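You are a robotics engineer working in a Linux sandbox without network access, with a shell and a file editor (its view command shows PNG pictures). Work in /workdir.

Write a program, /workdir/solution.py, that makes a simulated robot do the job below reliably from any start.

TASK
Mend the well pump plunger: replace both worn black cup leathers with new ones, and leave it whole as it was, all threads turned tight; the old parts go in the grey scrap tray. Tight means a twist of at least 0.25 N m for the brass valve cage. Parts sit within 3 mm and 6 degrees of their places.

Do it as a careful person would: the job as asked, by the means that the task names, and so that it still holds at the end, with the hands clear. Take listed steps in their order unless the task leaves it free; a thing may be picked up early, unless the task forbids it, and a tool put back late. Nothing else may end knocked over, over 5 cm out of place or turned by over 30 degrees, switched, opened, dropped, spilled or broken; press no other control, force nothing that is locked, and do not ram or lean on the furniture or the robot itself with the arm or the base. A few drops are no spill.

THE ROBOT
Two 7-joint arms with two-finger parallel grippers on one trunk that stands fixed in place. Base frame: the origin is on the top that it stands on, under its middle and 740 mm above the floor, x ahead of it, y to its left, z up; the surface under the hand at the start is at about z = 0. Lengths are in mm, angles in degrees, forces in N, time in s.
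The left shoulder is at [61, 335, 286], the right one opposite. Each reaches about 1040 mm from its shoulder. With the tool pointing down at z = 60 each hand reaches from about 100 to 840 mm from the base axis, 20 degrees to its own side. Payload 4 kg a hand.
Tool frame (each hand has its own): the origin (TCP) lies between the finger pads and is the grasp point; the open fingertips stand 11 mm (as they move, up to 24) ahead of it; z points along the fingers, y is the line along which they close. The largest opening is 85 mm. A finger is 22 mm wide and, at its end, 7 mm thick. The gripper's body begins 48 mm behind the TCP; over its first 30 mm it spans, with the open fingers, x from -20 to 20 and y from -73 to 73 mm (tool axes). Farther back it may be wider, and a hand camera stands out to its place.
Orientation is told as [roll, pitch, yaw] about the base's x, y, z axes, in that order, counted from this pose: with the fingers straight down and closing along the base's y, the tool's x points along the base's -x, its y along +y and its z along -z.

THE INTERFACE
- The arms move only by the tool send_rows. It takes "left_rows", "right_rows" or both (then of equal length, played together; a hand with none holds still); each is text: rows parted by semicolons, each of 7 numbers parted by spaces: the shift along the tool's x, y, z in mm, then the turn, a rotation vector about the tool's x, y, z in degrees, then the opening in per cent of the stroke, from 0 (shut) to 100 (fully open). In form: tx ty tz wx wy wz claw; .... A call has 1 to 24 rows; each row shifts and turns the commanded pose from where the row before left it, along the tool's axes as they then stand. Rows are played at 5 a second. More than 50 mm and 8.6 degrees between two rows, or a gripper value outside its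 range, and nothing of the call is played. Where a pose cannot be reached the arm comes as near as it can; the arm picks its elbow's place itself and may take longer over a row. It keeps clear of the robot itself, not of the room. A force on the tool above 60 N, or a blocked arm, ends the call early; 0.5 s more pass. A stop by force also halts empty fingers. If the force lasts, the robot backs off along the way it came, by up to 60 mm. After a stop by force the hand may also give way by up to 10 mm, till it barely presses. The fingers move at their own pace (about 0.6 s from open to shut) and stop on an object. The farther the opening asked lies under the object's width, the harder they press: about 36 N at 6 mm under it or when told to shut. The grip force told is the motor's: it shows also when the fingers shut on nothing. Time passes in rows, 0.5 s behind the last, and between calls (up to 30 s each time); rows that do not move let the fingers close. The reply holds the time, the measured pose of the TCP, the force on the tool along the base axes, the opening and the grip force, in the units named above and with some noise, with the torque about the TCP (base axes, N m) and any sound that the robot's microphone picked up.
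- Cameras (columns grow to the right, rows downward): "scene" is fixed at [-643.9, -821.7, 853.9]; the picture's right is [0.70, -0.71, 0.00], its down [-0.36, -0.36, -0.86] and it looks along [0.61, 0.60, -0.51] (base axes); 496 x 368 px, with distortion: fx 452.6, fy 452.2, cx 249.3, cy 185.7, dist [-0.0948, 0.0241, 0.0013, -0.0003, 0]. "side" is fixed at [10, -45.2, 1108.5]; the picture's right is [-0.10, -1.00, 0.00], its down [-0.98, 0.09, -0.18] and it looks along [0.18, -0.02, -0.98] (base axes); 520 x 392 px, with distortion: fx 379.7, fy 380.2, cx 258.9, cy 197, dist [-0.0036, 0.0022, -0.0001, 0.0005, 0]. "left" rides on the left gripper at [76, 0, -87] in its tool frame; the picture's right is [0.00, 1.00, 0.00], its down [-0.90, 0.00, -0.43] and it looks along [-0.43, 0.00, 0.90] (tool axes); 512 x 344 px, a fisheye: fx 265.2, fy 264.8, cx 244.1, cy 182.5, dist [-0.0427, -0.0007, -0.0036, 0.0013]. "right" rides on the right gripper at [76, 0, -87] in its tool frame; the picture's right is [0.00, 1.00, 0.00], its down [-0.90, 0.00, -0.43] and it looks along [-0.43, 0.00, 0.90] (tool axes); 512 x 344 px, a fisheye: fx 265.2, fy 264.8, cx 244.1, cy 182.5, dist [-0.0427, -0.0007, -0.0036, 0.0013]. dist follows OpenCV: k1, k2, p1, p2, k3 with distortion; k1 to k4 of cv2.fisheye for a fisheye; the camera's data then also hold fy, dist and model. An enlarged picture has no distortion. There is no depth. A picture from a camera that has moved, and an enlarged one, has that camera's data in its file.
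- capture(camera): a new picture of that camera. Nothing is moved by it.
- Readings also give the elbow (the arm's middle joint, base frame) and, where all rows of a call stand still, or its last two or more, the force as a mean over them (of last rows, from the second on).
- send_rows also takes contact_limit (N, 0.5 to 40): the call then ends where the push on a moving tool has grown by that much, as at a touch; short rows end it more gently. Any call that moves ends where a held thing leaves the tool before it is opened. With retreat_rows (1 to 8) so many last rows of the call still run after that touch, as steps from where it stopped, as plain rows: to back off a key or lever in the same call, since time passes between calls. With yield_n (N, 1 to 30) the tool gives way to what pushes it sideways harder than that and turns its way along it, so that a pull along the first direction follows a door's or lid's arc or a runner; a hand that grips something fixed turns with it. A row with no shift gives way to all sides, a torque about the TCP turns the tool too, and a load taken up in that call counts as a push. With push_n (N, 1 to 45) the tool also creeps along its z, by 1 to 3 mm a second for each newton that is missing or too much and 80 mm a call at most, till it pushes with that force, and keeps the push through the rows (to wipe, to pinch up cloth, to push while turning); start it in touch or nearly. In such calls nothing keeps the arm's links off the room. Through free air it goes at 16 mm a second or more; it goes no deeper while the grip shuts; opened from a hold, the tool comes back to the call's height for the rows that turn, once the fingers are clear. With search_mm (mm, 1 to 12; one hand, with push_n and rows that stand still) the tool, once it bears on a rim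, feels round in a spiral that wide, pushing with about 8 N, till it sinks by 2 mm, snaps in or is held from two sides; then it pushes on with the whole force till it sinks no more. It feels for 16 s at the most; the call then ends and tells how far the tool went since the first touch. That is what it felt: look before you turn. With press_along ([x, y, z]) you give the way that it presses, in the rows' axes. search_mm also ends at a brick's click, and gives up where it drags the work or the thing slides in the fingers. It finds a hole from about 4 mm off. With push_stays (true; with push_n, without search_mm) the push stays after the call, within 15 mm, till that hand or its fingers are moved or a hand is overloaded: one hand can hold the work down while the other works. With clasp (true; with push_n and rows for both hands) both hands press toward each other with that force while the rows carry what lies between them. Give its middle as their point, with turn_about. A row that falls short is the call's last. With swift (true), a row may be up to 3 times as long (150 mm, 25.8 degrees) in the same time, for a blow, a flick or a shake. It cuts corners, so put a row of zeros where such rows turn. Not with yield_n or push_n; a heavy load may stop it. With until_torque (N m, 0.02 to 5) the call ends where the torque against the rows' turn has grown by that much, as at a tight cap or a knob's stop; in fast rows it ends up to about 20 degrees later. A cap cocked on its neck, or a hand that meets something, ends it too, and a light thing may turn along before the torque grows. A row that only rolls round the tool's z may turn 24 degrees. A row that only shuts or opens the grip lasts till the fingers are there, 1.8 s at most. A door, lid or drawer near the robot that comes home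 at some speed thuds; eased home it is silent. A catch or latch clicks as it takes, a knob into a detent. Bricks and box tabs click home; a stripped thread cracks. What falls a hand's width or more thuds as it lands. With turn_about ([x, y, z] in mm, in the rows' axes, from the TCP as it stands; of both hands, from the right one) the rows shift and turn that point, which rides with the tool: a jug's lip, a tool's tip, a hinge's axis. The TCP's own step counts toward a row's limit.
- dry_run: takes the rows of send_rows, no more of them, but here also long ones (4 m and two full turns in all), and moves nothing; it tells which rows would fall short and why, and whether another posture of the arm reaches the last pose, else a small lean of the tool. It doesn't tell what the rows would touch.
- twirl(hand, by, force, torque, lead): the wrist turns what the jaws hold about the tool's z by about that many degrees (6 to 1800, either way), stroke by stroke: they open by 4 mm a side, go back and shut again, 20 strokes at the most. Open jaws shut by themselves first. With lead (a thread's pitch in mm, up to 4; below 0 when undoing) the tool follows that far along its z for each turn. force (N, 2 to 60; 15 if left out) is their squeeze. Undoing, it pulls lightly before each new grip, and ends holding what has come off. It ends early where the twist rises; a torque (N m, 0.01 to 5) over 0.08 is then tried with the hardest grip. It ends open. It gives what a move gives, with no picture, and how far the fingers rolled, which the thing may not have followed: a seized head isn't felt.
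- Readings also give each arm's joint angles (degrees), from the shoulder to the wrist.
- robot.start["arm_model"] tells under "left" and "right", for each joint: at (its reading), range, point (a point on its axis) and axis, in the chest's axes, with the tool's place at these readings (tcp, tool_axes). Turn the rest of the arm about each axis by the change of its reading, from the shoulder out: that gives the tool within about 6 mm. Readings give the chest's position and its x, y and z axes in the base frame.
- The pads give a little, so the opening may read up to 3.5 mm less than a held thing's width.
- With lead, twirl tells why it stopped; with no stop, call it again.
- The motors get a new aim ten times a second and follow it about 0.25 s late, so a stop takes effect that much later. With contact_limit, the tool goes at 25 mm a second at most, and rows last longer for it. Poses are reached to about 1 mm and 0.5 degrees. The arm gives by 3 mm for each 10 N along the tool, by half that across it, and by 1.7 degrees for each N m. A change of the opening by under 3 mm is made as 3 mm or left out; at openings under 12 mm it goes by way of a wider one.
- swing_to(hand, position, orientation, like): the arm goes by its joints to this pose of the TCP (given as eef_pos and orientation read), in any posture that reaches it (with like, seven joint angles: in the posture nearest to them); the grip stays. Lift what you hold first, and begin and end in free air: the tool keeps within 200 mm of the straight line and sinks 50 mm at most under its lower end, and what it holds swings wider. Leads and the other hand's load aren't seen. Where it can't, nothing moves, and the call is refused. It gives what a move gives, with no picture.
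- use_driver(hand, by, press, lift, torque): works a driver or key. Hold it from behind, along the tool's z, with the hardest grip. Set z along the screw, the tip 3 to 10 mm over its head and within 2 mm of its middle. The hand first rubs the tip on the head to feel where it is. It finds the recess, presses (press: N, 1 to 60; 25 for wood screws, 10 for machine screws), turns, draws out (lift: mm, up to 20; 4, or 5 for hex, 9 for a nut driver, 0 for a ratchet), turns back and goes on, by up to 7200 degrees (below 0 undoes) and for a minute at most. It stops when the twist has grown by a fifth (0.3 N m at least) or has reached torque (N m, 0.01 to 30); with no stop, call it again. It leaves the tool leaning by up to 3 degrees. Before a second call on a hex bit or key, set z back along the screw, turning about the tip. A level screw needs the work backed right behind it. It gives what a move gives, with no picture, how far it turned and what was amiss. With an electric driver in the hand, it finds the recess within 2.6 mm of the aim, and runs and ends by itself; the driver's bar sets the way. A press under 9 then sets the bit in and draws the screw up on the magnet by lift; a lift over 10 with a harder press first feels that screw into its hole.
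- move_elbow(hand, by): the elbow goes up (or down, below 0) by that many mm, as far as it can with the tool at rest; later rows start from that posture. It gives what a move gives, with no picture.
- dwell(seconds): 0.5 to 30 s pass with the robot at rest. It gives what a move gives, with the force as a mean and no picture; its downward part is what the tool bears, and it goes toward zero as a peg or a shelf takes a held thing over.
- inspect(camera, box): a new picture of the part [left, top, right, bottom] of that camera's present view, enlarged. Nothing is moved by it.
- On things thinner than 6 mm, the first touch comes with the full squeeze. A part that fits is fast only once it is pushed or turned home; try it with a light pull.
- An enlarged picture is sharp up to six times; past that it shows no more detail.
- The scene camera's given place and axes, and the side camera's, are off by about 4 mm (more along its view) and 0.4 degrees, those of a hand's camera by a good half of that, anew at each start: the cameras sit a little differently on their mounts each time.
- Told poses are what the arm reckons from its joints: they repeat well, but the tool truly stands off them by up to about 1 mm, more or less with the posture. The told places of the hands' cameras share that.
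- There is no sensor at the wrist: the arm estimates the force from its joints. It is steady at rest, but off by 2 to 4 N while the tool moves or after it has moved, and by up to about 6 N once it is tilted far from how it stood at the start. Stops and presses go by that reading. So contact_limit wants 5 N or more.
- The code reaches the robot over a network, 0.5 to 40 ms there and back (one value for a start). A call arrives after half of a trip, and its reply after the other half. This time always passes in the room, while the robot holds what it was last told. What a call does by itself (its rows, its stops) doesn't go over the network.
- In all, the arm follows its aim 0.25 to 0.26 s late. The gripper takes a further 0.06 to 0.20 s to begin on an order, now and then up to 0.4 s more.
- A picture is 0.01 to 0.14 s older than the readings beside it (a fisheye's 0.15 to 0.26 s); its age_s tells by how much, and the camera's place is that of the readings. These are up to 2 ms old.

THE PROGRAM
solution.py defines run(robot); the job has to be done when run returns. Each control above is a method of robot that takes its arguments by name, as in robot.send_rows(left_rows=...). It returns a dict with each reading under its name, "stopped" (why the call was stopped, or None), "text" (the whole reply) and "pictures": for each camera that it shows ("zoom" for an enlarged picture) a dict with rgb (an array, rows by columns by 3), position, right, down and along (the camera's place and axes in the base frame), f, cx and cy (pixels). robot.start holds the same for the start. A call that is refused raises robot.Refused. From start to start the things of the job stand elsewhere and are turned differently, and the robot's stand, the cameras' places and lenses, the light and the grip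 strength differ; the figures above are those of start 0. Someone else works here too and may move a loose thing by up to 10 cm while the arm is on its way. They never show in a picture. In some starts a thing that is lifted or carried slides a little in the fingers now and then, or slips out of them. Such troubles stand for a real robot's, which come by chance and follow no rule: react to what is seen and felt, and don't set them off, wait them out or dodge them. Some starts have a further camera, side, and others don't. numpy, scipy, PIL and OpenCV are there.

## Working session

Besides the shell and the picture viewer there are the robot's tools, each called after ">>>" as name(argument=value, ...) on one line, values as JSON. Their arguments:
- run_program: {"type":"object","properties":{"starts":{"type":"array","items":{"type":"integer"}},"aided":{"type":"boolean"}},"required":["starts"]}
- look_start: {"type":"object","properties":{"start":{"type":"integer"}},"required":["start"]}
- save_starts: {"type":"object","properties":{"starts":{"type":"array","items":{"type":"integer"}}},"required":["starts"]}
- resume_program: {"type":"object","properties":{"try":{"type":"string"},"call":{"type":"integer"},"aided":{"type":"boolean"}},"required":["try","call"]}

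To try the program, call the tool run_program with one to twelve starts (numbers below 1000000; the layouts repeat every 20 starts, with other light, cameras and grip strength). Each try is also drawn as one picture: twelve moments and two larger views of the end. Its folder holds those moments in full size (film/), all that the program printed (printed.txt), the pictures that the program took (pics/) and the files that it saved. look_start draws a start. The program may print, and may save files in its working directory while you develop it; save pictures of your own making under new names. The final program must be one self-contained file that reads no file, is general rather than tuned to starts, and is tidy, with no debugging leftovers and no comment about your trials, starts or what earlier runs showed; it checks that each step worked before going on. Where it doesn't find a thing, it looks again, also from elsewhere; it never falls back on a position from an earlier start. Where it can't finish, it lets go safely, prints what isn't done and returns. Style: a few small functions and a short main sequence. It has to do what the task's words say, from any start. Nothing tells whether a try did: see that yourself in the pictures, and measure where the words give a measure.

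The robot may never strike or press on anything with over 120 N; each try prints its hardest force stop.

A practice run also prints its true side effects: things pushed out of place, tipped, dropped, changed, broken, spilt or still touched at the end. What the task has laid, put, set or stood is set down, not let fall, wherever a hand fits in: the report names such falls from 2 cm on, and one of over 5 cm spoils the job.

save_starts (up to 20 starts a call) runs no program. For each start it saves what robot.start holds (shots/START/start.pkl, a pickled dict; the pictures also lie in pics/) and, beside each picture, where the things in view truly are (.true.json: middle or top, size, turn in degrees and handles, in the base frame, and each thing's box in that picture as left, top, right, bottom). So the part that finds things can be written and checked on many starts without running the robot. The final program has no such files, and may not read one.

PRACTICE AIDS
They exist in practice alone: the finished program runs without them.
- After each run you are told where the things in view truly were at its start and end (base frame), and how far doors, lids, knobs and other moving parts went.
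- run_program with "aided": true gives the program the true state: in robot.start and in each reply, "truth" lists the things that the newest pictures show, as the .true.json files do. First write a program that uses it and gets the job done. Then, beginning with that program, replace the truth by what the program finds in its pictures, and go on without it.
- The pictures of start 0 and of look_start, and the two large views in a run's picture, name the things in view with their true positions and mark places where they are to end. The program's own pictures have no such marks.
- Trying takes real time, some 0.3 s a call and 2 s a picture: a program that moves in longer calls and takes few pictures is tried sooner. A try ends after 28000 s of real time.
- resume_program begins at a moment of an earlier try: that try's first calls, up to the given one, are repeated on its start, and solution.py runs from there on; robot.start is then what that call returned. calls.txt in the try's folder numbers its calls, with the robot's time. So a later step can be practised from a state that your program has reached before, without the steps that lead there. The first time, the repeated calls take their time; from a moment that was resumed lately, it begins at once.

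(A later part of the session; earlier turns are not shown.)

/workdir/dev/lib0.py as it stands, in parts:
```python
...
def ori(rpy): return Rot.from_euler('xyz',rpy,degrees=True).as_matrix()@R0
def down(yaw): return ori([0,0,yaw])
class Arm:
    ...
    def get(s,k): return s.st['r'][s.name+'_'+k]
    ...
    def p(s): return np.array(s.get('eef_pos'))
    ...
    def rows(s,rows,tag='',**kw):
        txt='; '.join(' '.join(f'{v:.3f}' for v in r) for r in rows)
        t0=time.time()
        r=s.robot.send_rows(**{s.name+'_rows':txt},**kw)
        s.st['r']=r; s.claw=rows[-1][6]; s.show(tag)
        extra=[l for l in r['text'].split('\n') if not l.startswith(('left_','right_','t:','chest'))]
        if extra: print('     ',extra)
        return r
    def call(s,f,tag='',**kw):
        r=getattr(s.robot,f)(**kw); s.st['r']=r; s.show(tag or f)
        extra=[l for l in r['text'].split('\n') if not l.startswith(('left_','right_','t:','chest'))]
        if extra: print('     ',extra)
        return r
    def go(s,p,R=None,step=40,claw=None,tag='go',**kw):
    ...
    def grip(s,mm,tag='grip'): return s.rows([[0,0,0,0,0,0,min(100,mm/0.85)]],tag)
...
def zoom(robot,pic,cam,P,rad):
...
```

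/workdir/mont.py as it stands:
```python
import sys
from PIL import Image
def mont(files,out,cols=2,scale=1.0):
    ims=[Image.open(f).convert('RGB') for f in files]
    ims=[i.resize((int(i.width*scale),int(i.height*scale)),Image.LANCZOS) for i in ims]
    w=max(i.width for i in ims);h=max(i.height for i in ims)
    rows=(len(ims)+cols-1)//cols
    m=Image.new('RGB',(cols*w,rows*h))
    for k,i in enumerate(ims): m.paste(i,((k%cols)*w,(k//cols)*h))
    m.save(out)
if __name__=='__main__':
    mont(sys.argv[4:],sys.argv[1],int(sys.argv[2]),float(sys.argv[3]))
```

View /workdir/pics/a.png

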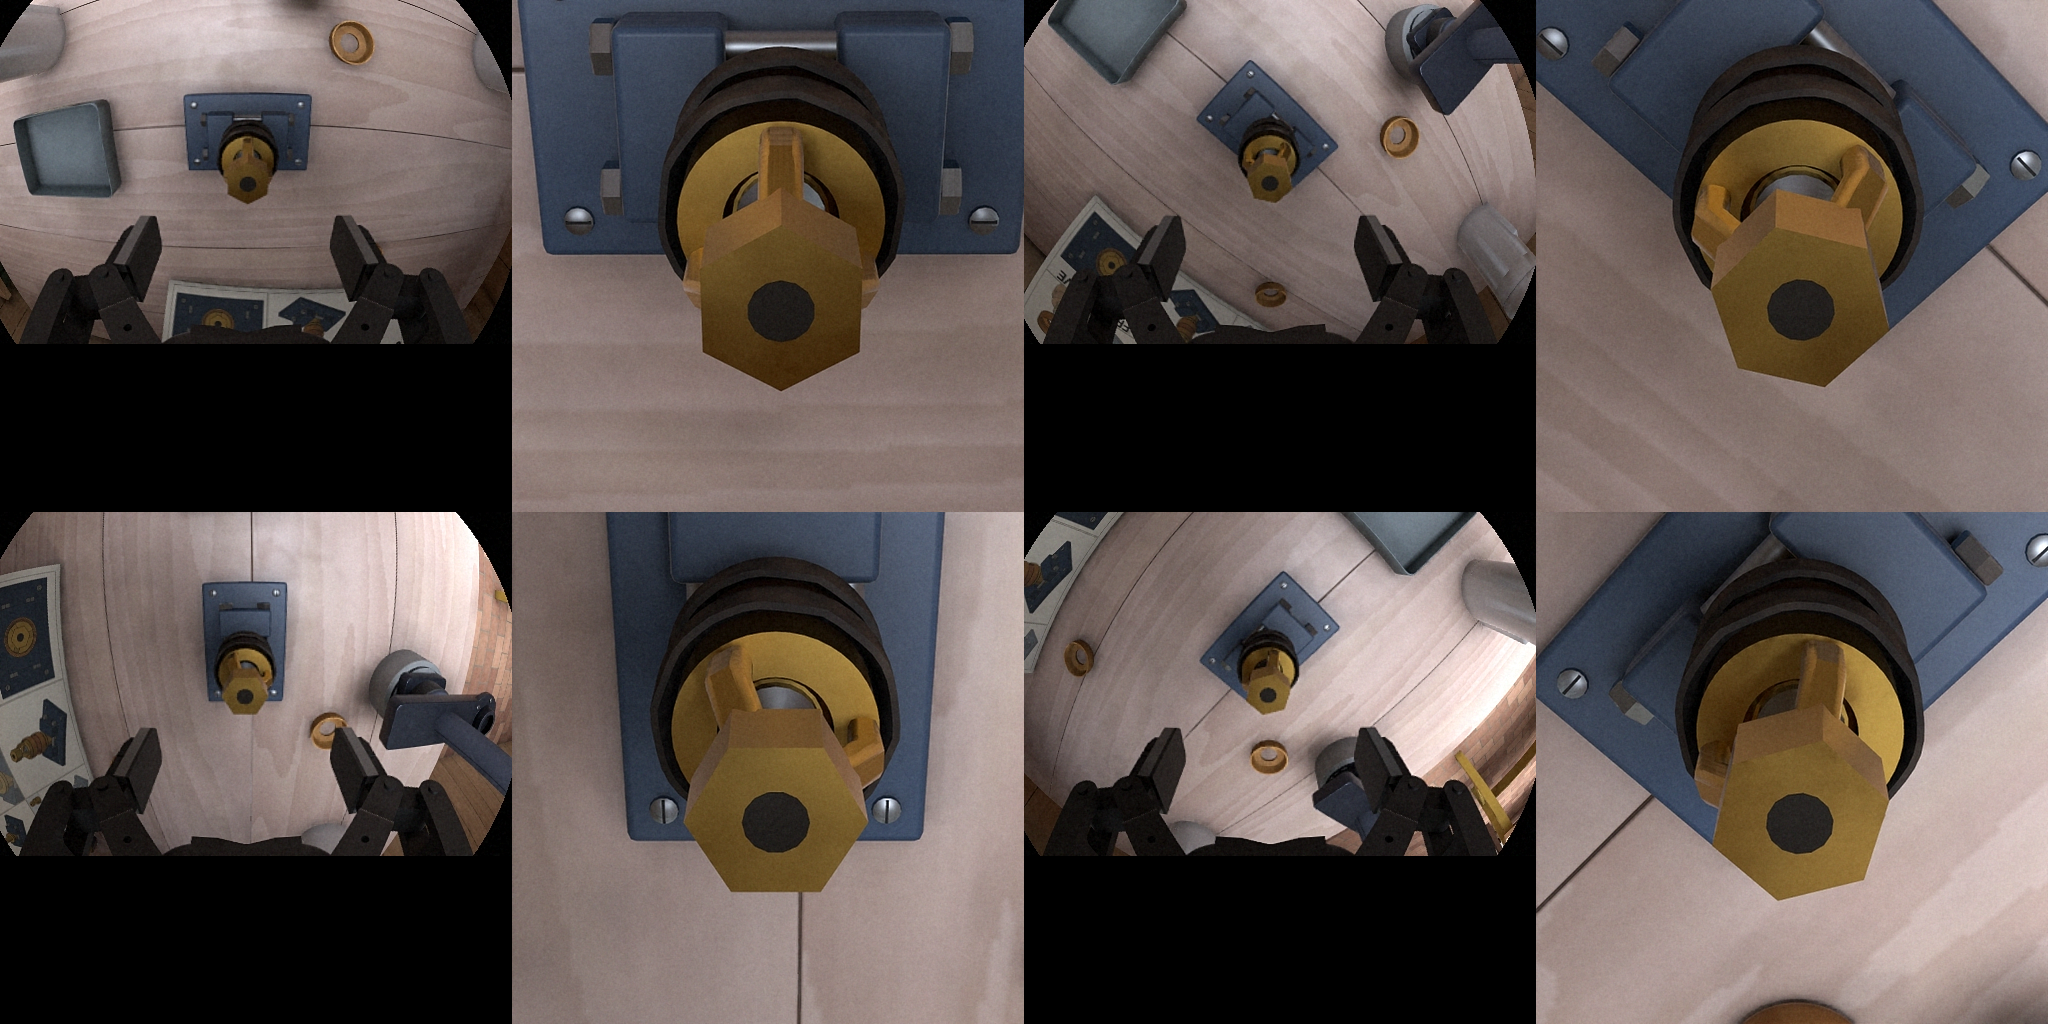

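View /workdir/runs/004_start0/film.png

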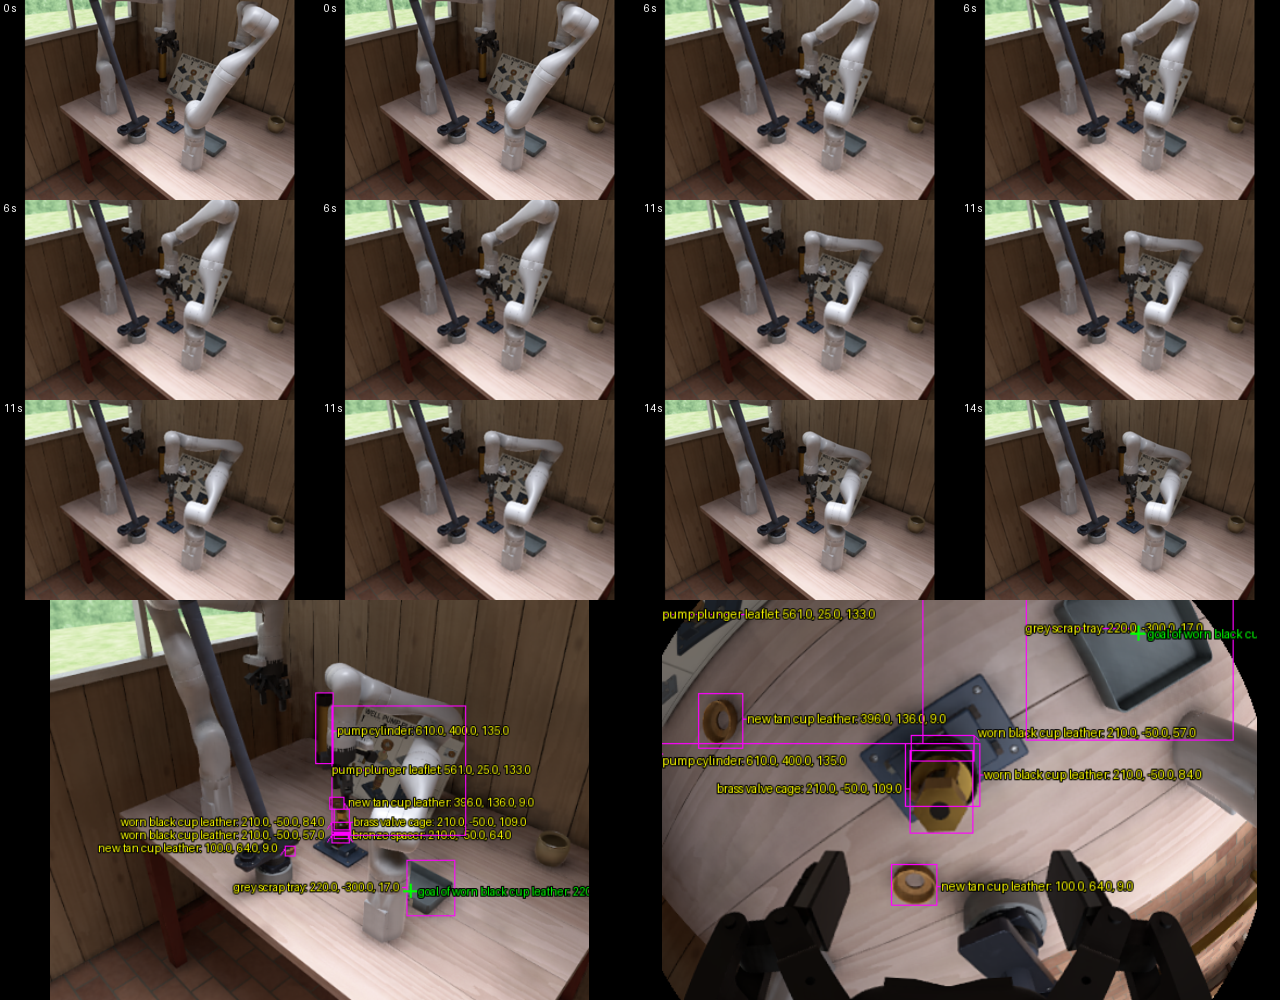

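```bash
cd /workdir; cat > dev/e2.py <<'E'
def run(robot):
    st={'r':robot.start}
    L,Rr=Arm(robot,'left',st),Arm(robot,'right',st)
    tr=robot.start['truth']
    cage=[t for t in tr if t['name']=='brass valve cage'][0]['centre']
    c=np.array(cage[:2])
    # left hand as an observer, looking along -y
    Rl=ori([-50,0,0])@Rot.from_euler('z',-90,degrees=True).as_matrix()
    print(Rl)
    L.go([c[0]+40,c[1]+260,300],down(0))
    Rl=ori([-90,0,0])@Rot.from_euler('z',0,degrees=True).as_matrix()
    L.go([c[0]+70,c[1]+220,200],ori([-45,0,0]))
    L.go([c[0]+60,c[1]+170,110],ori([-80,0,0]))
    def side():
        robot.dwell(seconds=0.5)
        pic=robot.capture(camera='left')['pictures']['left']
        zoom(robot,pic,'left',[*c,100],65)
    side()
    Rr.go([*c,330],down(0))
    Rr.go([*c,180],down(0),claw=50)
    Rr.go([*c,144],down(0),step=15)
    Rr.go([*c,144],down(0),step=15)
    side()
    Rr.grip(20)
    side()
    for i in range(4):
        r=Rr.call('twirl',hand='right',by=-360,force=30,lead=-2)
        print([ (t['name'],t['centre'],t['yaw']) for t in r['truth'] if 'cage' in t['name']])
        side()
E
cat dev/lib0.py dev/e2.py > solution.py
```

```text
(no output)
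```

>>> run_program(starts=[0], aided=true)

```text
start 0: the program ran to its end; ended at 180 s after 33 calls; force stops 0; side effects: none; picture: runs/005_start0/film.png
truly, at the start (base frame, mm): new tan cup leather middle [100.0, 64.0, 9.0], turned -162.0 degrees; bronze spacer middle [210.0, -50.0, 64.0], turned -90.0 degrees; new tan cup leather middle [396.0, 136.0, 9.0], turned 112.0 degrees; brass valve cage middle [210.0, -50.0, 109.0], turned -90.0 degrees; worn black cup leather middle [210.0, -50.0, 57.0], turned -90.0 degrees; worn black cup leather middle [210.0, -50.0, 84.0], turned -90.0 degrees; well scrap top [220.0, -300.0, 4.0], turned -90.0 degrees; pump plunger leaflet middle [561.0, 25.0, 133.0], turned -95.0 degrees; tallow crock middle [600.0, -510.0, 36.0], turned -90.0 degrees; grey scrap tray middle [220.0, -300.0, 17.0], turned -90.0 degrees; pump cylinder middle [610.0, 400.0, 135.0], turned -90.0 degrees
truly, at the end (base frame, mm): new tan cup leather middle [100.0, 64.0, 9.0], turned -162.0 degrees; bronze spacer middle [210.0, -50.0, 64.0], turned -90.0 degrees; new tan cup leather middle [396.0, 136.0, 9.0], turned 112.0 degrees; brass valve cage middle [210.0, -50.0, 116.0], turned -90.0 degrees; worn black cup leather middle [210.0, -50.0, 57.0], turned -90.0 degrees; worn black cup leather middle [210.0, -50.0, 85.0], turned -90.0 degrees; well scrap top [220.0, -300.0, 4.0], turned -90.0 degrees; grey scrap tray middle [220.0, -300.0, 17.0], turned -90.0 degrees; pump plunger leaflet middle [561.0, 25.0, 133.0], turned -95.0 degrees; pump cylinder middle [610.0, 400.0, 135.0], turned -90.0 degrees
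23, 0.03] open=42.5 g=0.1 q=[12.7, 23.3, -63.7, 118.9, 26.0, 53.3, 89.3] stop=None
      ["right joints allow a turn about the tool's z of: [300.0, -140.0]"]
go             t=10.6 p=[210.0, -50.2, 144.1] o=[0.1, 0.1, 0.4] F=[0.9, -0.3, -0.7] M=[-0.09, 0.08, 0.04] open=42.5 g=0.1 q=[17.3, 26.9, -58.8, 122.4, 31.5, 47.4, 84.8] stop=None
      ["right joints allow a turn about the tool's z of: [350.0, -140.0]"]
go             t=11.4 p=[209.9, -50.2, 144.2] o=[0.1, 0.1, -0.1] F=[0.9, -0.2, -1.0] M=[-0.09, 0.17, -0.01] open=42.5 g=0.0 q=[17.4, 26.8, -58.7, 122.4, 31.4, 47.3, 84.4] stop=None
      ["right joints allow a turn about the tool's z of: [350.0, -140.0]"]
zoom left [129, 19, 239, 129] 3.24 times; it has an f, cx and cy of its own
grip           t=13.9 p=[210.0, -49.9, 144.8] o=[0.1, 0.1, 0.0] F=[1.1, -1.0, 1.0] M=[0.09, 0.31, -0.08] open=26.0 g=35.4 q=[17.3, 26.7, -58.8, 122.3, 31.3, 47.5, 84.5] stop=None
      ["right joints allow a turn about the tool's z of: [350.0, -140.0]"]
zoom left [129, 19, 239, 129] 3.24 times; it has an f, cx and cy of its own
twirl          t=54.2 p=[209.9, -50.3, 147.3] o=[0.9, -0.6, -0.5] F=[2.2, 0.3, -1.1] M=[-0.19, 0.3, 0.02] open=40.5 g=0.1 q=[15.5, 26.6, -61.2, 123.0, 32.8, 47.2, 82.4] stop=None
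      ['fingers rolled: -360.0', 'strokes: 4']
[('brass valve cage', [210.0, -50.0, 111.0], -91.0)]
zoom left [129, 19, 239, 129] 3.24 times; it has an f, cx and cy of its own
twirl          t=95.3 p=[209.5, -50.7, 149.5] o=[1.3, -0.4, -0.3] F=[1.9, -0.5, -0.9] M=[-0.04, 0.31, 0.03] open=39.6 g=0.1 q=[14.3, 26.6, -62.3, 123.1, 32.6, 47.2, 82.9] stop=None
      ['fingers rolled: -360.0', 'strokes: 4']
[('brass valve cage', [210.0, -50.0, 113.0], -90.0)]
zoom left [129, 19, 239, 129] 3.24 times; it has an f, cx and cy of its own
twirl          t=137.5 p=[209.6, -50.2, 151.8] o=[1.1, -0.2, -0.4] F=[1.0, 0.3, -0.4] M=[-0.05, 0.16, -0.05] open=40.5 g=0.0 q=[12.0, 28.9, -66.8, 122.6, 35.4, 49.8, 79.5] stop=None
      ['fingers rolled: -360.0', 'strokes: 4']
[('brass valve cage', [210.0, -50.0, 114.0], -90.0)]
zoom left [129, 19, 239, 129] 3.24 times; it has an f, cx and cy of its own
twirl          t=178.5 p=[209.9, -50.5, 153.8] o=[1.2, 0.0, -0.4] F=[0.6, 0.6, -1.2] M=[-0.11, 0.09, 0.02] open=39.6 g=0.1 q=[11.9, 28.2, -66.3, 122.4, 34.2, 49.6, 81.0] stop=None
      ['fingers rolled: -360.0', 'strokes: 4']
[('brass valve cage', [210.0, -50.0, 116.0], -90.0)]
zoom left [129, 19, 239, 129] 3.24 times; it has an f, cx and cy of its own
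```

```bash
cd /workdir; d=$(ls -d runs/* | tail -1); cat $d/printed.txt | grep -v "joints allow a turn about the tool's z of: \[[-0-9., ]*\]\"\]$" ; grep -A1 twirl $d/printed.txt; ls $d/pics/*.png;  python3 mont.py pics/a.png 4 1 $d/pics/*zoom.png
```

```text
[[-2.22044605e-16 -1.00000000e+00  0.00000000e+00]
 [-6.42787610e-01  1.42727521e-16 -7.66044443e-01]
 [ 7.66044443e-01 -1.70096036e-16 -6.42787610e-01]]
go             t=1.4 p=[249.4, 210.2, 300.2] o=[-0.2, -0.2, 0.1] F=[-0.7, -0.5, 0.1] M=[0.15, -0.18, 0.02] open=85.1 g=0.1 q=[7.9, -11.1, -18.9, 116.8, -3.8, 73.4, 154.4] stop=None
go             t=4.0 p=[280.2, 170.4, 199.1] o=[-44.8, 0.5, -0.3] F=[0.0, -1.5, 0.9] M=[0.04, -0.06, -0.08] open=85.1 g=0.0 q=[103.4, -42.5, 91.1, 142.5, -3.6, 28.8, 174.3] stop=None
go             t=4.8 p=[279.7, 161.8, 185.4] o=[-50.5, 0.3, -0.4] F=[-0.3, -0.3, 1.2] M=[0.06, 0.09, 0.05] open=85.1 g=0.1 q=[106.9, -50.7, 96.9, 145.0, -0.4, 22.5, 176.6] stop=None
zoom left [129, 19, 238, 129] 3.24 times; it has an f, cx and cy of its own
go             t=8.2 p=[210.3, -50.0, 330.7] o=[-0.2, -0.1, -0.1] F=[1.5, 0.6, 0.1] M=[-0.07, 0.17, -0.02] open=85.1 g=0.2 q=[-5.6, 10.8, -77.8, 99.2, 11.0, 78.9, 105.7] stop=None
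go             t=9.5 p=[209.0, -49.1, 179.8] o=[0.1, 0.1, -0.1] F=[1.4, 0.2, 0.6] M=[-0.05, 0.23, 0.03] open=42.5 g=0.1 q=[12.7, 23.3, -63.7, 118.9, 26.0, 53.3, 89.3] stop=None
go             t=10.6 p=[210.0, -50.2, 144.1] o=[0.1, 0.1, 0.4] F=[0.9, -0.3, -0.7] M=[-0.09, 0.08, 0.04] open=42.5 g=0.1 q=[17.3, 26.9, -58.8, 122.4, 31.5, 47.4, 84.8] stop=None
go             t=11.4 p=[209.9, -50.2, 144.2] o=[0.1, 0.1, -0.1] F=[0.9, -0.2, -1.0] M=[-0.09, 0.17, -0.01] open=42.5 g=0.0 q=[17.4, 26.8, -58.7, 122.4, 31.4, 47.3, 84.4] stop=None
zoom left [129, 19, 239, 129] 3.24 times; it has an f, cx and cy of its own
grip           t=13.9 p=[210.0, -49.9, 144.8] o=[0.1, 0.1, 0.0] F=[1.1, -1.0, 1.0] M=[0.09, 0.31, -0.08] open=26.0 g=35.4 q=[17.3, 26.7, -58.8, 122.3, 31.3, 47.5, 84.5] stop=None
zoom left [129, 19, 239, 129] 3.24 times; it has an f, cx and cy of its own
twirl          t=54.2 p=[209.9, -50.3, 147.3] o=[0.9, -0.6, -0.5] F=[2.2, 0.3, -1.1] M=[-0.19, 0.3, 0.02] open=40.5 g=0.1 q=[15.5, 26.6, -61.2, 123.0, 32.8, 47.2, 82.4] stop=None
      ['fingers rolled: -360.0', 'strokes: 4']
[('brass valve cage', [210.0, -50.0, 111.0], -91.0)]
zoom left [129, 19, 239, 129] 3.24 times; it has an f, cx and cy of its own
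twirl          t=95.3 p=[209.5, -50.7, 149.5] o=[1.3, -0.4, -0.3] F=[1.9, -0.5, -0.9] M=[-0.04, 0.31, 0.03] open=39.6 g=0.1 q=[14.3, 26.6, -62.3, 123.1, 32.6, 47.2, 82.9] stop=None
      ['fingers rolled: -360.0', 'strokes: 4']
[('brass valve cage', [210.0, -50.0, 113.0], -90.0)]
zoom left [129, 19, 239, 129] 3.24 times; it has an f, cx and cy of its own
twirl          t=137.5 p=[209.6, -50.2, 151.8] o=[1.1, -0.2, -0.4] F=[1.0, 0.3, -0.4] M=[-0.05, 0.16, -0.05] open=40.5 g=0.0 q=[12.0, 28.9, -66.8, 122.6, 35.4, 49.8, 79.5] stop=None
      ['fingers rolled: -360.0', 'strokes: 4']
[('brass valve cage', [210.0, -50.0, 114.0], -90.0)]
zoom left [129, 19, 239, 129] 3.24 times; it has an f, cx and cy of its own
twirl          t=178.5 p=[209.9, -50.5, 153.8] o=[1.2, 0.0, -0.4] F=[0.6, 0.6, -1.2] M=[-0.11, 0.09, 0.02] open=39.6 g=0.1 q=[11.9, 28.2, -66.3, 122.4, 34.2, 49.6, 81.0] stop=None
      ['fingers rolled: -360.0', 'strokes: 4']
[('brass valve cage', [210.0, -50.0, 116.0], -90.0)]
zoom left [129, 19, 239, 129] 3.24 times; it has an f, cx and cy of its own
twirl          t=54.2 p=[209.9, -50.3, 147.3] o=[0.9, -0.6, -0.5] F=[2.2, 0.3, -1.1] M=[-0.19, 0.3, 0.02] open=40.5 g=0.1 q=[15.5, 26.6, -61.2, 123.0, 32.8, 47.2, 82.4] stop=None
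      ['fingers rolled: -360.0', 'strokes: 4']
--
twirl          t=95.3 p=[209.5, -50.7, 149.5] o=[1.3, -0.4, -0.3] F=[1.9, -0.5, -0.9] M=[-0.04, 0.31, 0.03] open=39.6 g=0.1 q=[14.3, 26.6, -62.3, 123.1, 32.6, 47.2, 82.9] stop=None
      ['fingers rolled: -360.0', 'strokes: 4']
--
twirl          t=137.5 p=[209.6, -50.2, 151.8] o=[1.1, -0.2, -0.4] F=[1.0, 0.3, -0.4] M=[-0.05, 0.16, -0.05] open=40.5 g=0.0 q=[12.0, 28.9, -66.8, 122.6, 35.4, 49.8, 79.5] stop=None
      ['fingers rolled: -360.0', 'strokes: 4']
--
twirl          t=178.5 p=[209.9, -50.5, 153.8] o=[1.2, 0.0, -0.4] F=[0.6, 0.6, -1.2] M=[-0.11, 0.09, 0.02] open=39.6 g=0.1 q=[11.9, 28.2, -66.3, 122.4, 34.2, 49.6, 81.0] stop=None
      ['fingers rolled: -360.0', 'strokes: 4']
runs/005_start0/pics/000_left.png
runs/005_start0/pics/000_right.png
runs/005_start0/pics/000_scene.png
runs/005_start0/pics/000_side.png
runs/005_start0/pics/006_left.png
runs/005_start0/pics/007_zoom.png
runs/005_start0/pics/014_left.png
runs/005_start0/pics/015_zoom.png
runs/005_start0/pics/018_left.png
runs/005_start0/pics/019_zoom.png
runs/005_start0/pics/023_left.png
runs/005_start0/pics/024_zoom.png
runs/005_start0/pics/028_left.png
runs/005_start0/pics/029_zoom.png
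runs/005_start0/pics/033_left.png
runs/005_start0/pics/034_zoom.png
runs/005_start0/pics/038_left.png
runs/005_start0/pics/039_zoom.png
```

View /workdir/pics/a.png

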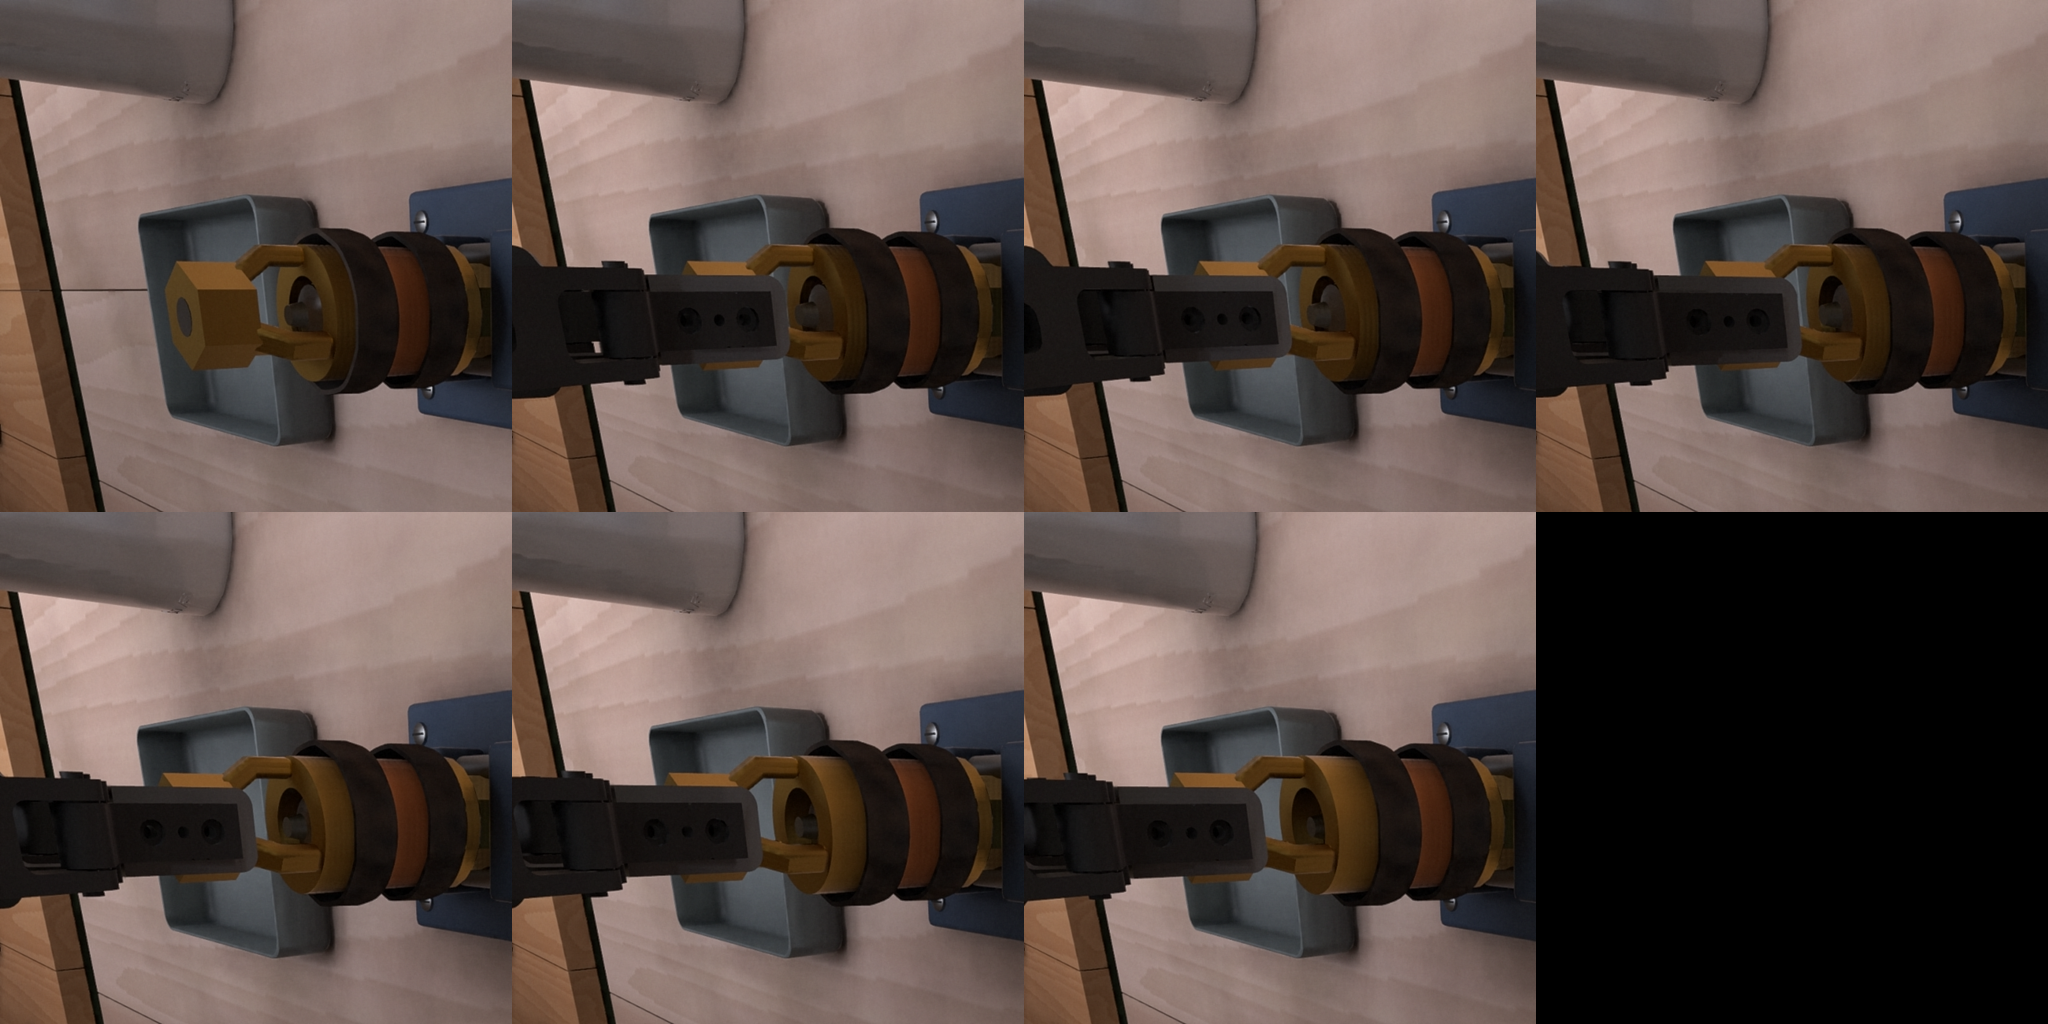

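```bash
cd /workdir; cat runs/005_start0/calls.txt | tail -5; cat >> dev/lib0.py <<'E'
def truth(r,key): return [(t['name'][:8],t['centre'],t['yaw'],t['tilt']) for t in r['truth'] if any(k in t['name'] for k in key)]
E
cat > dev/e3.py <<'E'
def run(robot):
    st={'r':robot.start}
    L,Rr=Arm(robot,'left',st),Arm(robot,'right',st)
    c=np.array([210.,-50.])
    def side():
        robot.dwell(seconds=0.5)
        pic=robot.capture(camera='left')['pictures']['left']
        zoom(robot,pic,'left',[*c,100],65)
    def roll(deg,claw,lead=0,tag='roll',**kw):
        n=int(np.ceil(abs(deg)/24))
        return Rr.rows([[0,0,lead*deg/360/n,0,0,deg/n,claw]]*n,tag,**kw)
    Rr.go([*c,152.5],down(0),claw=50)
    roll(180,50,tag='back')
    for i in range(8):
        Rr.grip(20)
        r=roll(-240,Rr.claw,1.8,'undo')
        print(truth(r,['cage']))
        z=Rr.p[2]
        r=Rr.rows([[0,0,-3,0,0,0,Rr.claw],[0,0,0,0,0,0,Rr.claw],[0,0,0,0,0,0,Rr.claw]],'pull')
        print(truth(r,['cage']))
        if Rr.p[2]-z>2.3 and Rr.get('wrist_force')[2]>-4: break
        Rr.rows([[0,0,3,0,0,0,Rr.claw],[0,0,0,0,0,0,50]],'open')
        roll(240,50,tag='back')
    side()
    r=Rr.rows([[0,0,-5,0,0,0,Rr.claw]]*8,'lift',contact_limit=12)
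    side()
    print(truth(r,['cage']))
E
cat dev/lib0.py dev/e3.py > solution.py
```

```text
29 138.6 s inspect
30 178.5 s twirl
31 179.5 s dwell
32 179.6 s capture
33 179.6 s inspect
```

>>> resume_program(try="runs/005_start0", call=33, aided=true)

```text
start 0: the program ran to its end; ended at 226 s after 27 calls; force stops 0; side effects: well cage is still touched; picture: runs/006_start0/film.png
truly, at the start (base frame, mm): new tan cup leather middle [100.0, 64.0, 9.0], turned -162.0 degrees; bronze spacer middle [210.0, -50.0, 64.0], turned -90.0 degrees; new tan cup leather middle [396.0, 136.0, 9.0], turned 112.0 degrees; brass valve cage middle [210.0, -50.0, 109.0], turned -90.0 degrees; worn black cup leather middle [210.0, -50.0, 57.0], turned -90.0 degrees; worn black cup leather middle [210.0, -50.0, 84.0], turned -90.0 degrees; well scrap top [220.0, -300.0, 4.0], turned -90.0 degrees; pump plunger leaflet middle [561.0, 25.0, 133.0], turned -95.0 degrees; tallow crock middle [600.0, -510.0, 36.0], turned -90.0 degrees; grey scrap tray middle [220.0, -300.0, 17.0], turned -90.0 degrees; pump cylinder middle [610.0, 400.0, 135.0], turned -90.0 degrees
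truly, at the end (base frame, mm): new tan cup leather middle [100.0, 64.0, 9.0], turned -162.0 degrees; bronze spacer middle [210.0, -50.0, 64.0], turned -90.0 degrees; new tan cup leather middle [396.0, 136.0, 9.0], turned 112.0 degrees; brass valve cage middle [210.0, -50.0, 162.0], turned 150.0 degrees; worn black cup leather middle [210.0, -50.0, 57.0], turned -90.0 degrees; worn black cup leather middle [210.0, -50.0, 85.0], turned -90.0 degrees; well scrap top [220.0, -300.0, 4.0], turned -90.0 degrees; grey scrap tray middle [220.0, -300.0, 17.0], turned -90.0 degrees; pump plunger leaflet middle [561.0, 25.0, 133.0], turned -95.0 degrees; pump cylinder middle [610.0, 400.0, 135.0], turned -90.0 degrees
w a turn about the tool's z of: [80.0, -320.0]"]
undo           t=210.3 p=[210.5, -49.5, 155.4] o=[-0.1, -0.2, 60.0] F=[1.5, 0.1, -1.9] M=[-0.08, 0.22, -0.02] open=26.0 g=35.4 q=[8.5, 55.2, -95.6, 121.2, 57.3, 76.8, 112.4] stop=None
      ["right joints allow a turn about the tool's z of: [350.0, -80.0]"]
[('brass va', [210.0, -50.0, 119.0], -90.0, 0)]
pull           t=211.4 p=[210.2, -49.7, 157.5] o=[-0.1, -0.1, 60.0] F=[1.1, 0.4, -2.9] M=[-0.13, 0.13, -0.06] open=26.0 g=35.8 q=[8.5, 54.9, -95.7, 120.9, 56.8, 77.1, 112.7] stop=None
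      ["right joints allow a turn about the tool's z of: [350.0, -80.0]"]
[('brass va', [210.0, -50.0, 121.0], -90.0, 0)]
open           t=212.5 p=[210.0, -49.8, 155.8] o=[-0.1, -0.1, 60.0] F=[0.3, 0.4, 0.4] M=[-0.13, 0.02, 0.01] open=42.5 g=0.1 q=[8.6, 55.1, -95.4, 121.1, 57.1, 76.8, 112.5] stop=None
      ["right joints allow a turn about the tool's z of: [350.0, -80.0]"]
back           t=215.9 p=[210.0, -49.7, 155.9] o=[-0.2, 0.0, 179.8] F=[0.6, -0.6, 0.4] M=[0.13, 0.19, -0.03] open=42.5 g=0.2 q=[114.8, 25.3, 71.2, 124.3, -31.3, 51.4, -24.9] stop=None
      ["right joints allow a turn about the tool's z of: [80.0, -240.0]"]
grip           t=217.5 p=[209.9, -49.9, 155.7] o=[-0.1, -0.1, 179.9] F=[0.4, -0.2, 0.4] M=[0.08, 0.26, -0.11] open=26.0 g=35.5 q=[114.7, 25.3, 71.0, 124.3, -31.2, 51.4, -24.9] stop=None
      ["right joints allow a turn about the tool's z of: [80.0, -240.0]"]
undo           t=220.9 p=[210.5, -50.4, 155.9] o=[0.2, 0.0, 60.4] F=[-0.9, -1.9, 0.1] M=[-0.12, 0.51, 0.01] open=26.0 g=35.8 q=[8.1, 55.3, -95.8, 121.1, 57.0, 76.8, 113.1] stop=None
      ["right joints allow a turn about the tool's z of: [350.0, -80.0]"]
[('brass va', [211.0, -50.0, 118.0], 150.0, 0)]
pull           t=222.1 p=[210.1, -50.3, 158.7] o=[-0.1, -0.2, 60.1] F=[1.3, -0.7, -2.8] M=[0.1, 0.26, -0.03] open=26.0 g=35.4 q=[8.2, 54.7, -95.9, 121.1, 56.7, 76.8, 112.9] stop=None
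      ["right joints allow a turn about the tool's z of: [350.0, -80.0]"]
[('brass va', [210.0, -50.0, 121.0], 150.0, 0)]
zoom left [129, 19, 239, 128] 3.26 times; it has an f, cx and cy of its own
lift           t=225.3 p=[209.7, -50.4, 199.6] o=[-0.1, -0.2, 60.1] F=[1.1, 0.3, -3.5] M=[0.0, 0.21, -0.01] open=26.0 g=35.0 q=[6.2, 51.6, -100.6, 116.9, 51.4, 81.2, 116.3] stop=None
      ["right joints allow a turn about the tool's z of: [350.0, -80.0]"]
zoom left [129, 19, 239, 128] 3.26 times; it has an f, cx and cy of its own
[('brass va', [210.0, -50.0, 162.0], 150.0, 0)]
```

```bash
cd /workdir; cat > last.sh <<'E'
d=$(ls -d runs/* | tail -1); echo $d; cat $d/printed.txt | sed -e "s/\"[a-z]* joints allow a turn about the tool's z of: \[[-0-9., ]*\]\"//" | grep -v '^ *\[\]$' | grep -v '^zoom'
E
bash last.sh; d=$(ls -d runs/* | tail -1); python3 mont.py pics/a.png 4 1 $d/pics/*zoom.png
```

```text
runs/006_start0
go             t=180.8 p=[209.6, -50.4, 152.2] o=[0.0, 0.1, 0.1] F=[1.0, 0.7, -0.5] M=[-0.18, 0.22, 0.03] open=42.5 g=0.1 q=[13.4, 29.0, -65.5, 121.6, 34.5, 51.0, 80.8] stop=None
back           t=183.6 p=[209.1, -48.9, 152.9] o=[0.0, 0.0, 179.9] F=[0.0, 1.3, -1.2] M=[-0.26, 0.02, 0.02] open=42.5 g=0.0 q=[114.8, 26.0, 71.3, 124.5, -32.2, 51.3, -24.1] stop=None
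grip           t=185.1 p=[209.5, -50.1, 152.9] o=[0.0, 0.1, -179.9] F=[0.8, 0.1, -1.0] M=[-0.2, 0.17, -0.03] open=26.0 g=35.3 q=[114.7, 25.9, 71.2, 124.6, -31.9, 51.2, -24.0] stop=None
undo           t=188.4 p=[210.2, -50.0, 154.3] o=[0.0, -0.3, 60.3] F=[-3.6, -0.8, 0.9] M=[-0.34, -0.13, 0.12] open=26.0 g=35.1 q=[8.5, 55.6, -95.9, 121.5, 57.7, 77.0, 112.3] stop=None
[('brass va', [210.0, -50.0, 117.0], 150.0, 0)]
pull           t=189.6 p=[210.2, -50.0, 154.3] o=[0.0, -0.3, 60.4] F=[-3.0, 0.7, -7.3] M=[-0.28, -0.08, 0.07] open=26.0 g=35.1 q=[8.5, 55.6, -95.9, 121.5, 57.7, 77.0, 112.3] stop=None
[('brass va', [210.0, -50.0, 117.0], 150.0, 0)]
open           t=190.9 p=[209.8, -50.1, 153.6] o=[0.1, -0.1, 60.0] F=[0.5, 1.1, 0.3] M=[-0.17, 0.18, 0.01] open=42.5 g=0.1 q=[8.5, 55.6, -95.6, 121.4, 57.5, 76.8, 112.2] stop=None
back           t=194.3 p=[210.2, -49.7, 153.9] o=[-0.3, -0.1, 179.9] F=[0.4, 0.4, -0.6] M=[-0.1, 0.05, 0.03] open=42.5 g=0.0 q=[114.6, 25.6, 71.3, 124.5, -32.0, 51.3, -23.9] stop=None
grip           t=195.9 p=[210.0, -50.0, 153.6] o=[-0.2, -0.1, -180.0] F=[0.6, 0.3, 0.6] M=[-0.13, 0.2, -0.01] open=26.0 g=34.7 q=[114.5, 25.6, 71.2, 124.5, -31.9, 51.3, -23.9] stop=None
undo           t=199.3 p=[210.5, -49.6, 154.7] o=[0.3, 0.3, 60.2] F=[-0.5, -0.9, -1.1] M=[-0.16, 0.1, 0.01] open=26.0 g=34.9 q=[8.5, 55.8, -95.6, 120.8, 57.1, 77.2, 112.9] stop=None
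[('brass va', [211.0, -50.0, 118.0], 30.0, 0)]
pull           t=200.4 p=[210.4, -49.7, 156.7] o=[0.0, 0.2, 60.0] F=[1.4, 1.2, -3.1] M=[-0.23, 0.26, -0.03] open=26.0 g=35.3 q=[8.6, 55.2, -95.6, 120.7, 56.8, 77.3, 112.8] stop=None
[('brass va', [210.0, -50.0, 120.0], 30.0, 0)]
open           t=201.6 p=[210.3, -49.6, 154.9] o=[0.0, 0.2, 60.0] F=[1.1, 0.9, 0.6] M=[-0.26, 0.16, 0.01] open=42.5 g=0.0 q=[8.7, 55.3, -95.3, 120.9, 57.0, 77.0, 112.6] stop=None
back           t=205.2 p=[209.5, -49.9, 154.2] o=[0.1, 0.3, 179.8] F=[0.1, 0.9, -1.3] M=[-0.18, 0.0, -0.04] open=42.5 g=0.1 q=[115.1, 25.5, 71.3, 124.5, -31.3, 51.1, -25.0] stop=None
grip           t=206.9 p=[209.4, -49.7, 154.3] o=[0.0, 0.3, 179.8] F=[0.1, 0.9, -1.1] M=[-0.17, -0.01, -0.04] open=26.0 g=35.1 q=[115.1, 25.5, 71.2, 124.5, -31.3, 51.1, -25.1] stop=None
undo           t=210.3 p=[210.5, -49.5, 155.4] o=[-0.1, -0.2, 60.0] F=[1.5, 0.1, -1.9] M=[-0.08, 0.22, -0.02] open=26.0 g=35.4 q=[8.5, 55.2, -95.6, 121.2, 57.3, 76.8, 112.4] stop=None
[('brass va', [210.0, -50.0, 119.0], -90.0, 0)]
pull           t=211.4 p=[210.2, -49.7, 157.5] o=[-0.1, -0.1, 60.0] F=[1.1, 0.4, -2.9] M=[-0.13, 0.13, -0.06] open=26.0 g=35.8 q=[8.5, 54.9, -95.7, 120.9, 56.8, 77.1, 112.7] stop=None
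[('brass va', [210.0, -50.0, 121.0], -90.0, 0)]
open           t=212.5 p=[210.0, -49.8, 155.8] o=[-0.1, -0.1, 60.0] F=[0.3, 0.4, 0.4] M=[-0.13, 0.02, 0.01] open=42.5 g=0.1 q=[8.6, 55.1, -95.4, 121.1, 57.1, 76.8, 112.5] stop=None
back           t=215.9 p=[210.0, -49.7, 155.9] o=[-0.2, 0.0, 179.8] F=[0.6, -0.6, 0.4] M=[0.13, 0.19, -0.03] open=42.5 g=0.2 q=[114.8, 25.3, 71.2, 124.3, -31.3, 51.4, -24.9] stop=None
grip           t=217.5 p=[209.9, -49.9, 155.7] o=[-0.1, -0.1, 179.9] F=[0.4, -0.2, 0.4] M=[0.08, 0.26, -0.11] open=26.0 g=35.5 q=[114.7, 25.3, 71.0, 124.3, -31.2, 51.4, -24.9] stop=None
undo           t=220.9 p=[210.5, -50.4, 155.9] o=[0.2, 0.0, 60.4] F=[-0.9, -1.9, 0.1] M=[-0.12, 0.51, 0.01] open=26.0 g=35.8 q=[8.1, 55.3, -95.8, 121.1, 57.0, 76.8, 113.1] stop=None
[('brass va', [211.0, -50.0, 118.0], 150.0, 0)]
pull           t=222.1 p=[210.1, -50.3, 158.7] o=[-0.1, -0.2, 60.1] F=[1.3, -0.7, -2.8] M=[0.1, 0.26, -0.03] open=26.0 g=35.4 q=[8.2, 54.7, -95.9, 121.1, 56.7, 76.8, 112.9] stop=None
[('brass va', [210.0, -50.0, 121.0], 150.0, 0)]
lift           t=225.3 p=[209.7, -50.4, 199.6] o=[-0.1, -0.2, 60.1] F=[1.1, 0.3, -3.5] M=[0.0, 0.21, -0.01] open=26.0 g=35.0 q=[6.2, 51.6, -100.6, 116.9, 51.4, 81.2, 116.3] stop=None
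[('brass va', [210.0, -50.0, 162.0], 150.0, 0)]
```

```bash
cd /workdir; d=runs/006_start0; ls $d/pics/*.png; python3 mont.py pics/a.png 2 1.5 $(ls $d/pics/*zoom.png | tail -2); tail -30 $d/calls.txt; ls -la --time-style=full-iso $d $d/pics | head -40
```

```text
runs/006_start0/pics/040_zoom.png
runs/006_start0/pics/066_left.png
runs/006_start0/pics/067_zoom.png
runs/006_start0/pics/070_left.png
runs/006_start0/pics/071_zoom.png
31 179.5 s dwell
32 179.6 s capture
33 179.6 s inspect
34 180.8 s send_rows
35 183.6 s send_rows
36 185.1 s send_rows
37 188.4 s send_rows
38 189.6 s send_rows
39 190.9 s send_rows
40 194.3 s send_rows
41 195.9 s send_rows
42 199.3 s send_rows
43 200.4 s send_rows
44 201.6 s send_rows
45 205.2 s send_rows
46 206.9 s send_rows
47 210.3 s send_rows
48 211.4 s send_rows
49 212.5 s send_rows
50 215.9 s send_rows
51 217.5 s send_rows
52 220.9 s send_rows
53 222.1 s send_rows
54 223.1 s dwell
55 223.1 s capture
56 223.1 s inspect
57 225.3 s send_rows
58 226.3 s dwell
59 226.3 s capture
60 226.4 s inspect
runs/006_start0:
total 1348
drwxr-xr-x 4 agent agent    4096 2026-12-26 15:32:47.785314510 +0000 .
drwxr-xr-x 7 agent agent    4096 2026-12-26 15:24:21.693296013 +0000 ..
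-rw-r--r-- 1 agent agent    1130 1970-01-01 00:00:00.000000000 +0000 calls.txt
drwxr-xr-x 2 agent agent    4096 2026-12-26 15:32:47.773314510 +0000 film
-rw-r--r-- 1 agent agent 1342800 1970-01-01 00:00:00.000000000 +0000 film.png
drwxr-xr-x 2 agent agent    4096 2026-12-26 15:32:07.669876209 +0000 pics
-rw-r--r-- 1 agent agent    5981 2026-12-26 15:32:07.677313044 +0000 printed.txt
-rw-r--r-- 1 agent agent    4250 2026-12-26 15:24:21.696960443 +0000 solution.py

runs/006_start0/pics:
total 1360
drwxr-xr-x 2 agent agent   4096 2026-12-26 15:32:07.669876209 +0000 .
drwxr-xr-x 4 agent agent   4096 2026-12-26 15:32:47.785314510 +0000 ..
-rw-r--r-- 1 agent agent    195 1970-01-01 00:00:00.000000000 +0000 040_zoom.json
-rw-r--r-- 1 agent agent 300815 1970-01-01 00:00:00.000000000 +0000 040_zoom.png
-rw-r--r-- 1 agent agent    273 1970-01-01 00:00:00.000000000 +0000 066_left.json
-rw-r--r-- 1 agent agent 225965 1970-01-01 00:00:00.000000000 +0000 066_left.png
-rw-r--r-- 1 agent agent    195 1970-01-01 00:00:00.000000000 +0000 067_zoom.json
-rw-r--r-- 1 agent agent 300574 1970-01-01 00:00:00.000000000 +0000 067_zoom.png
-rw-r--r-- 1 agent agent    273 1970-01-01 00:00:00.000000000 +0000 070_left.json
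-rw-r--r-- 1 agent agent 222469 1970-01-01 00:00:00.000000000 +0000 070_left.png
-rw-r--r-- 1 agent agent    194 1970-01-01 00:00:00.000000000 +0000 071_zoom.json
-rw-r--r-- 1 agent agent 302473 1970-01-01 00:00:00.000000000 +0000 071_zoom.png
```

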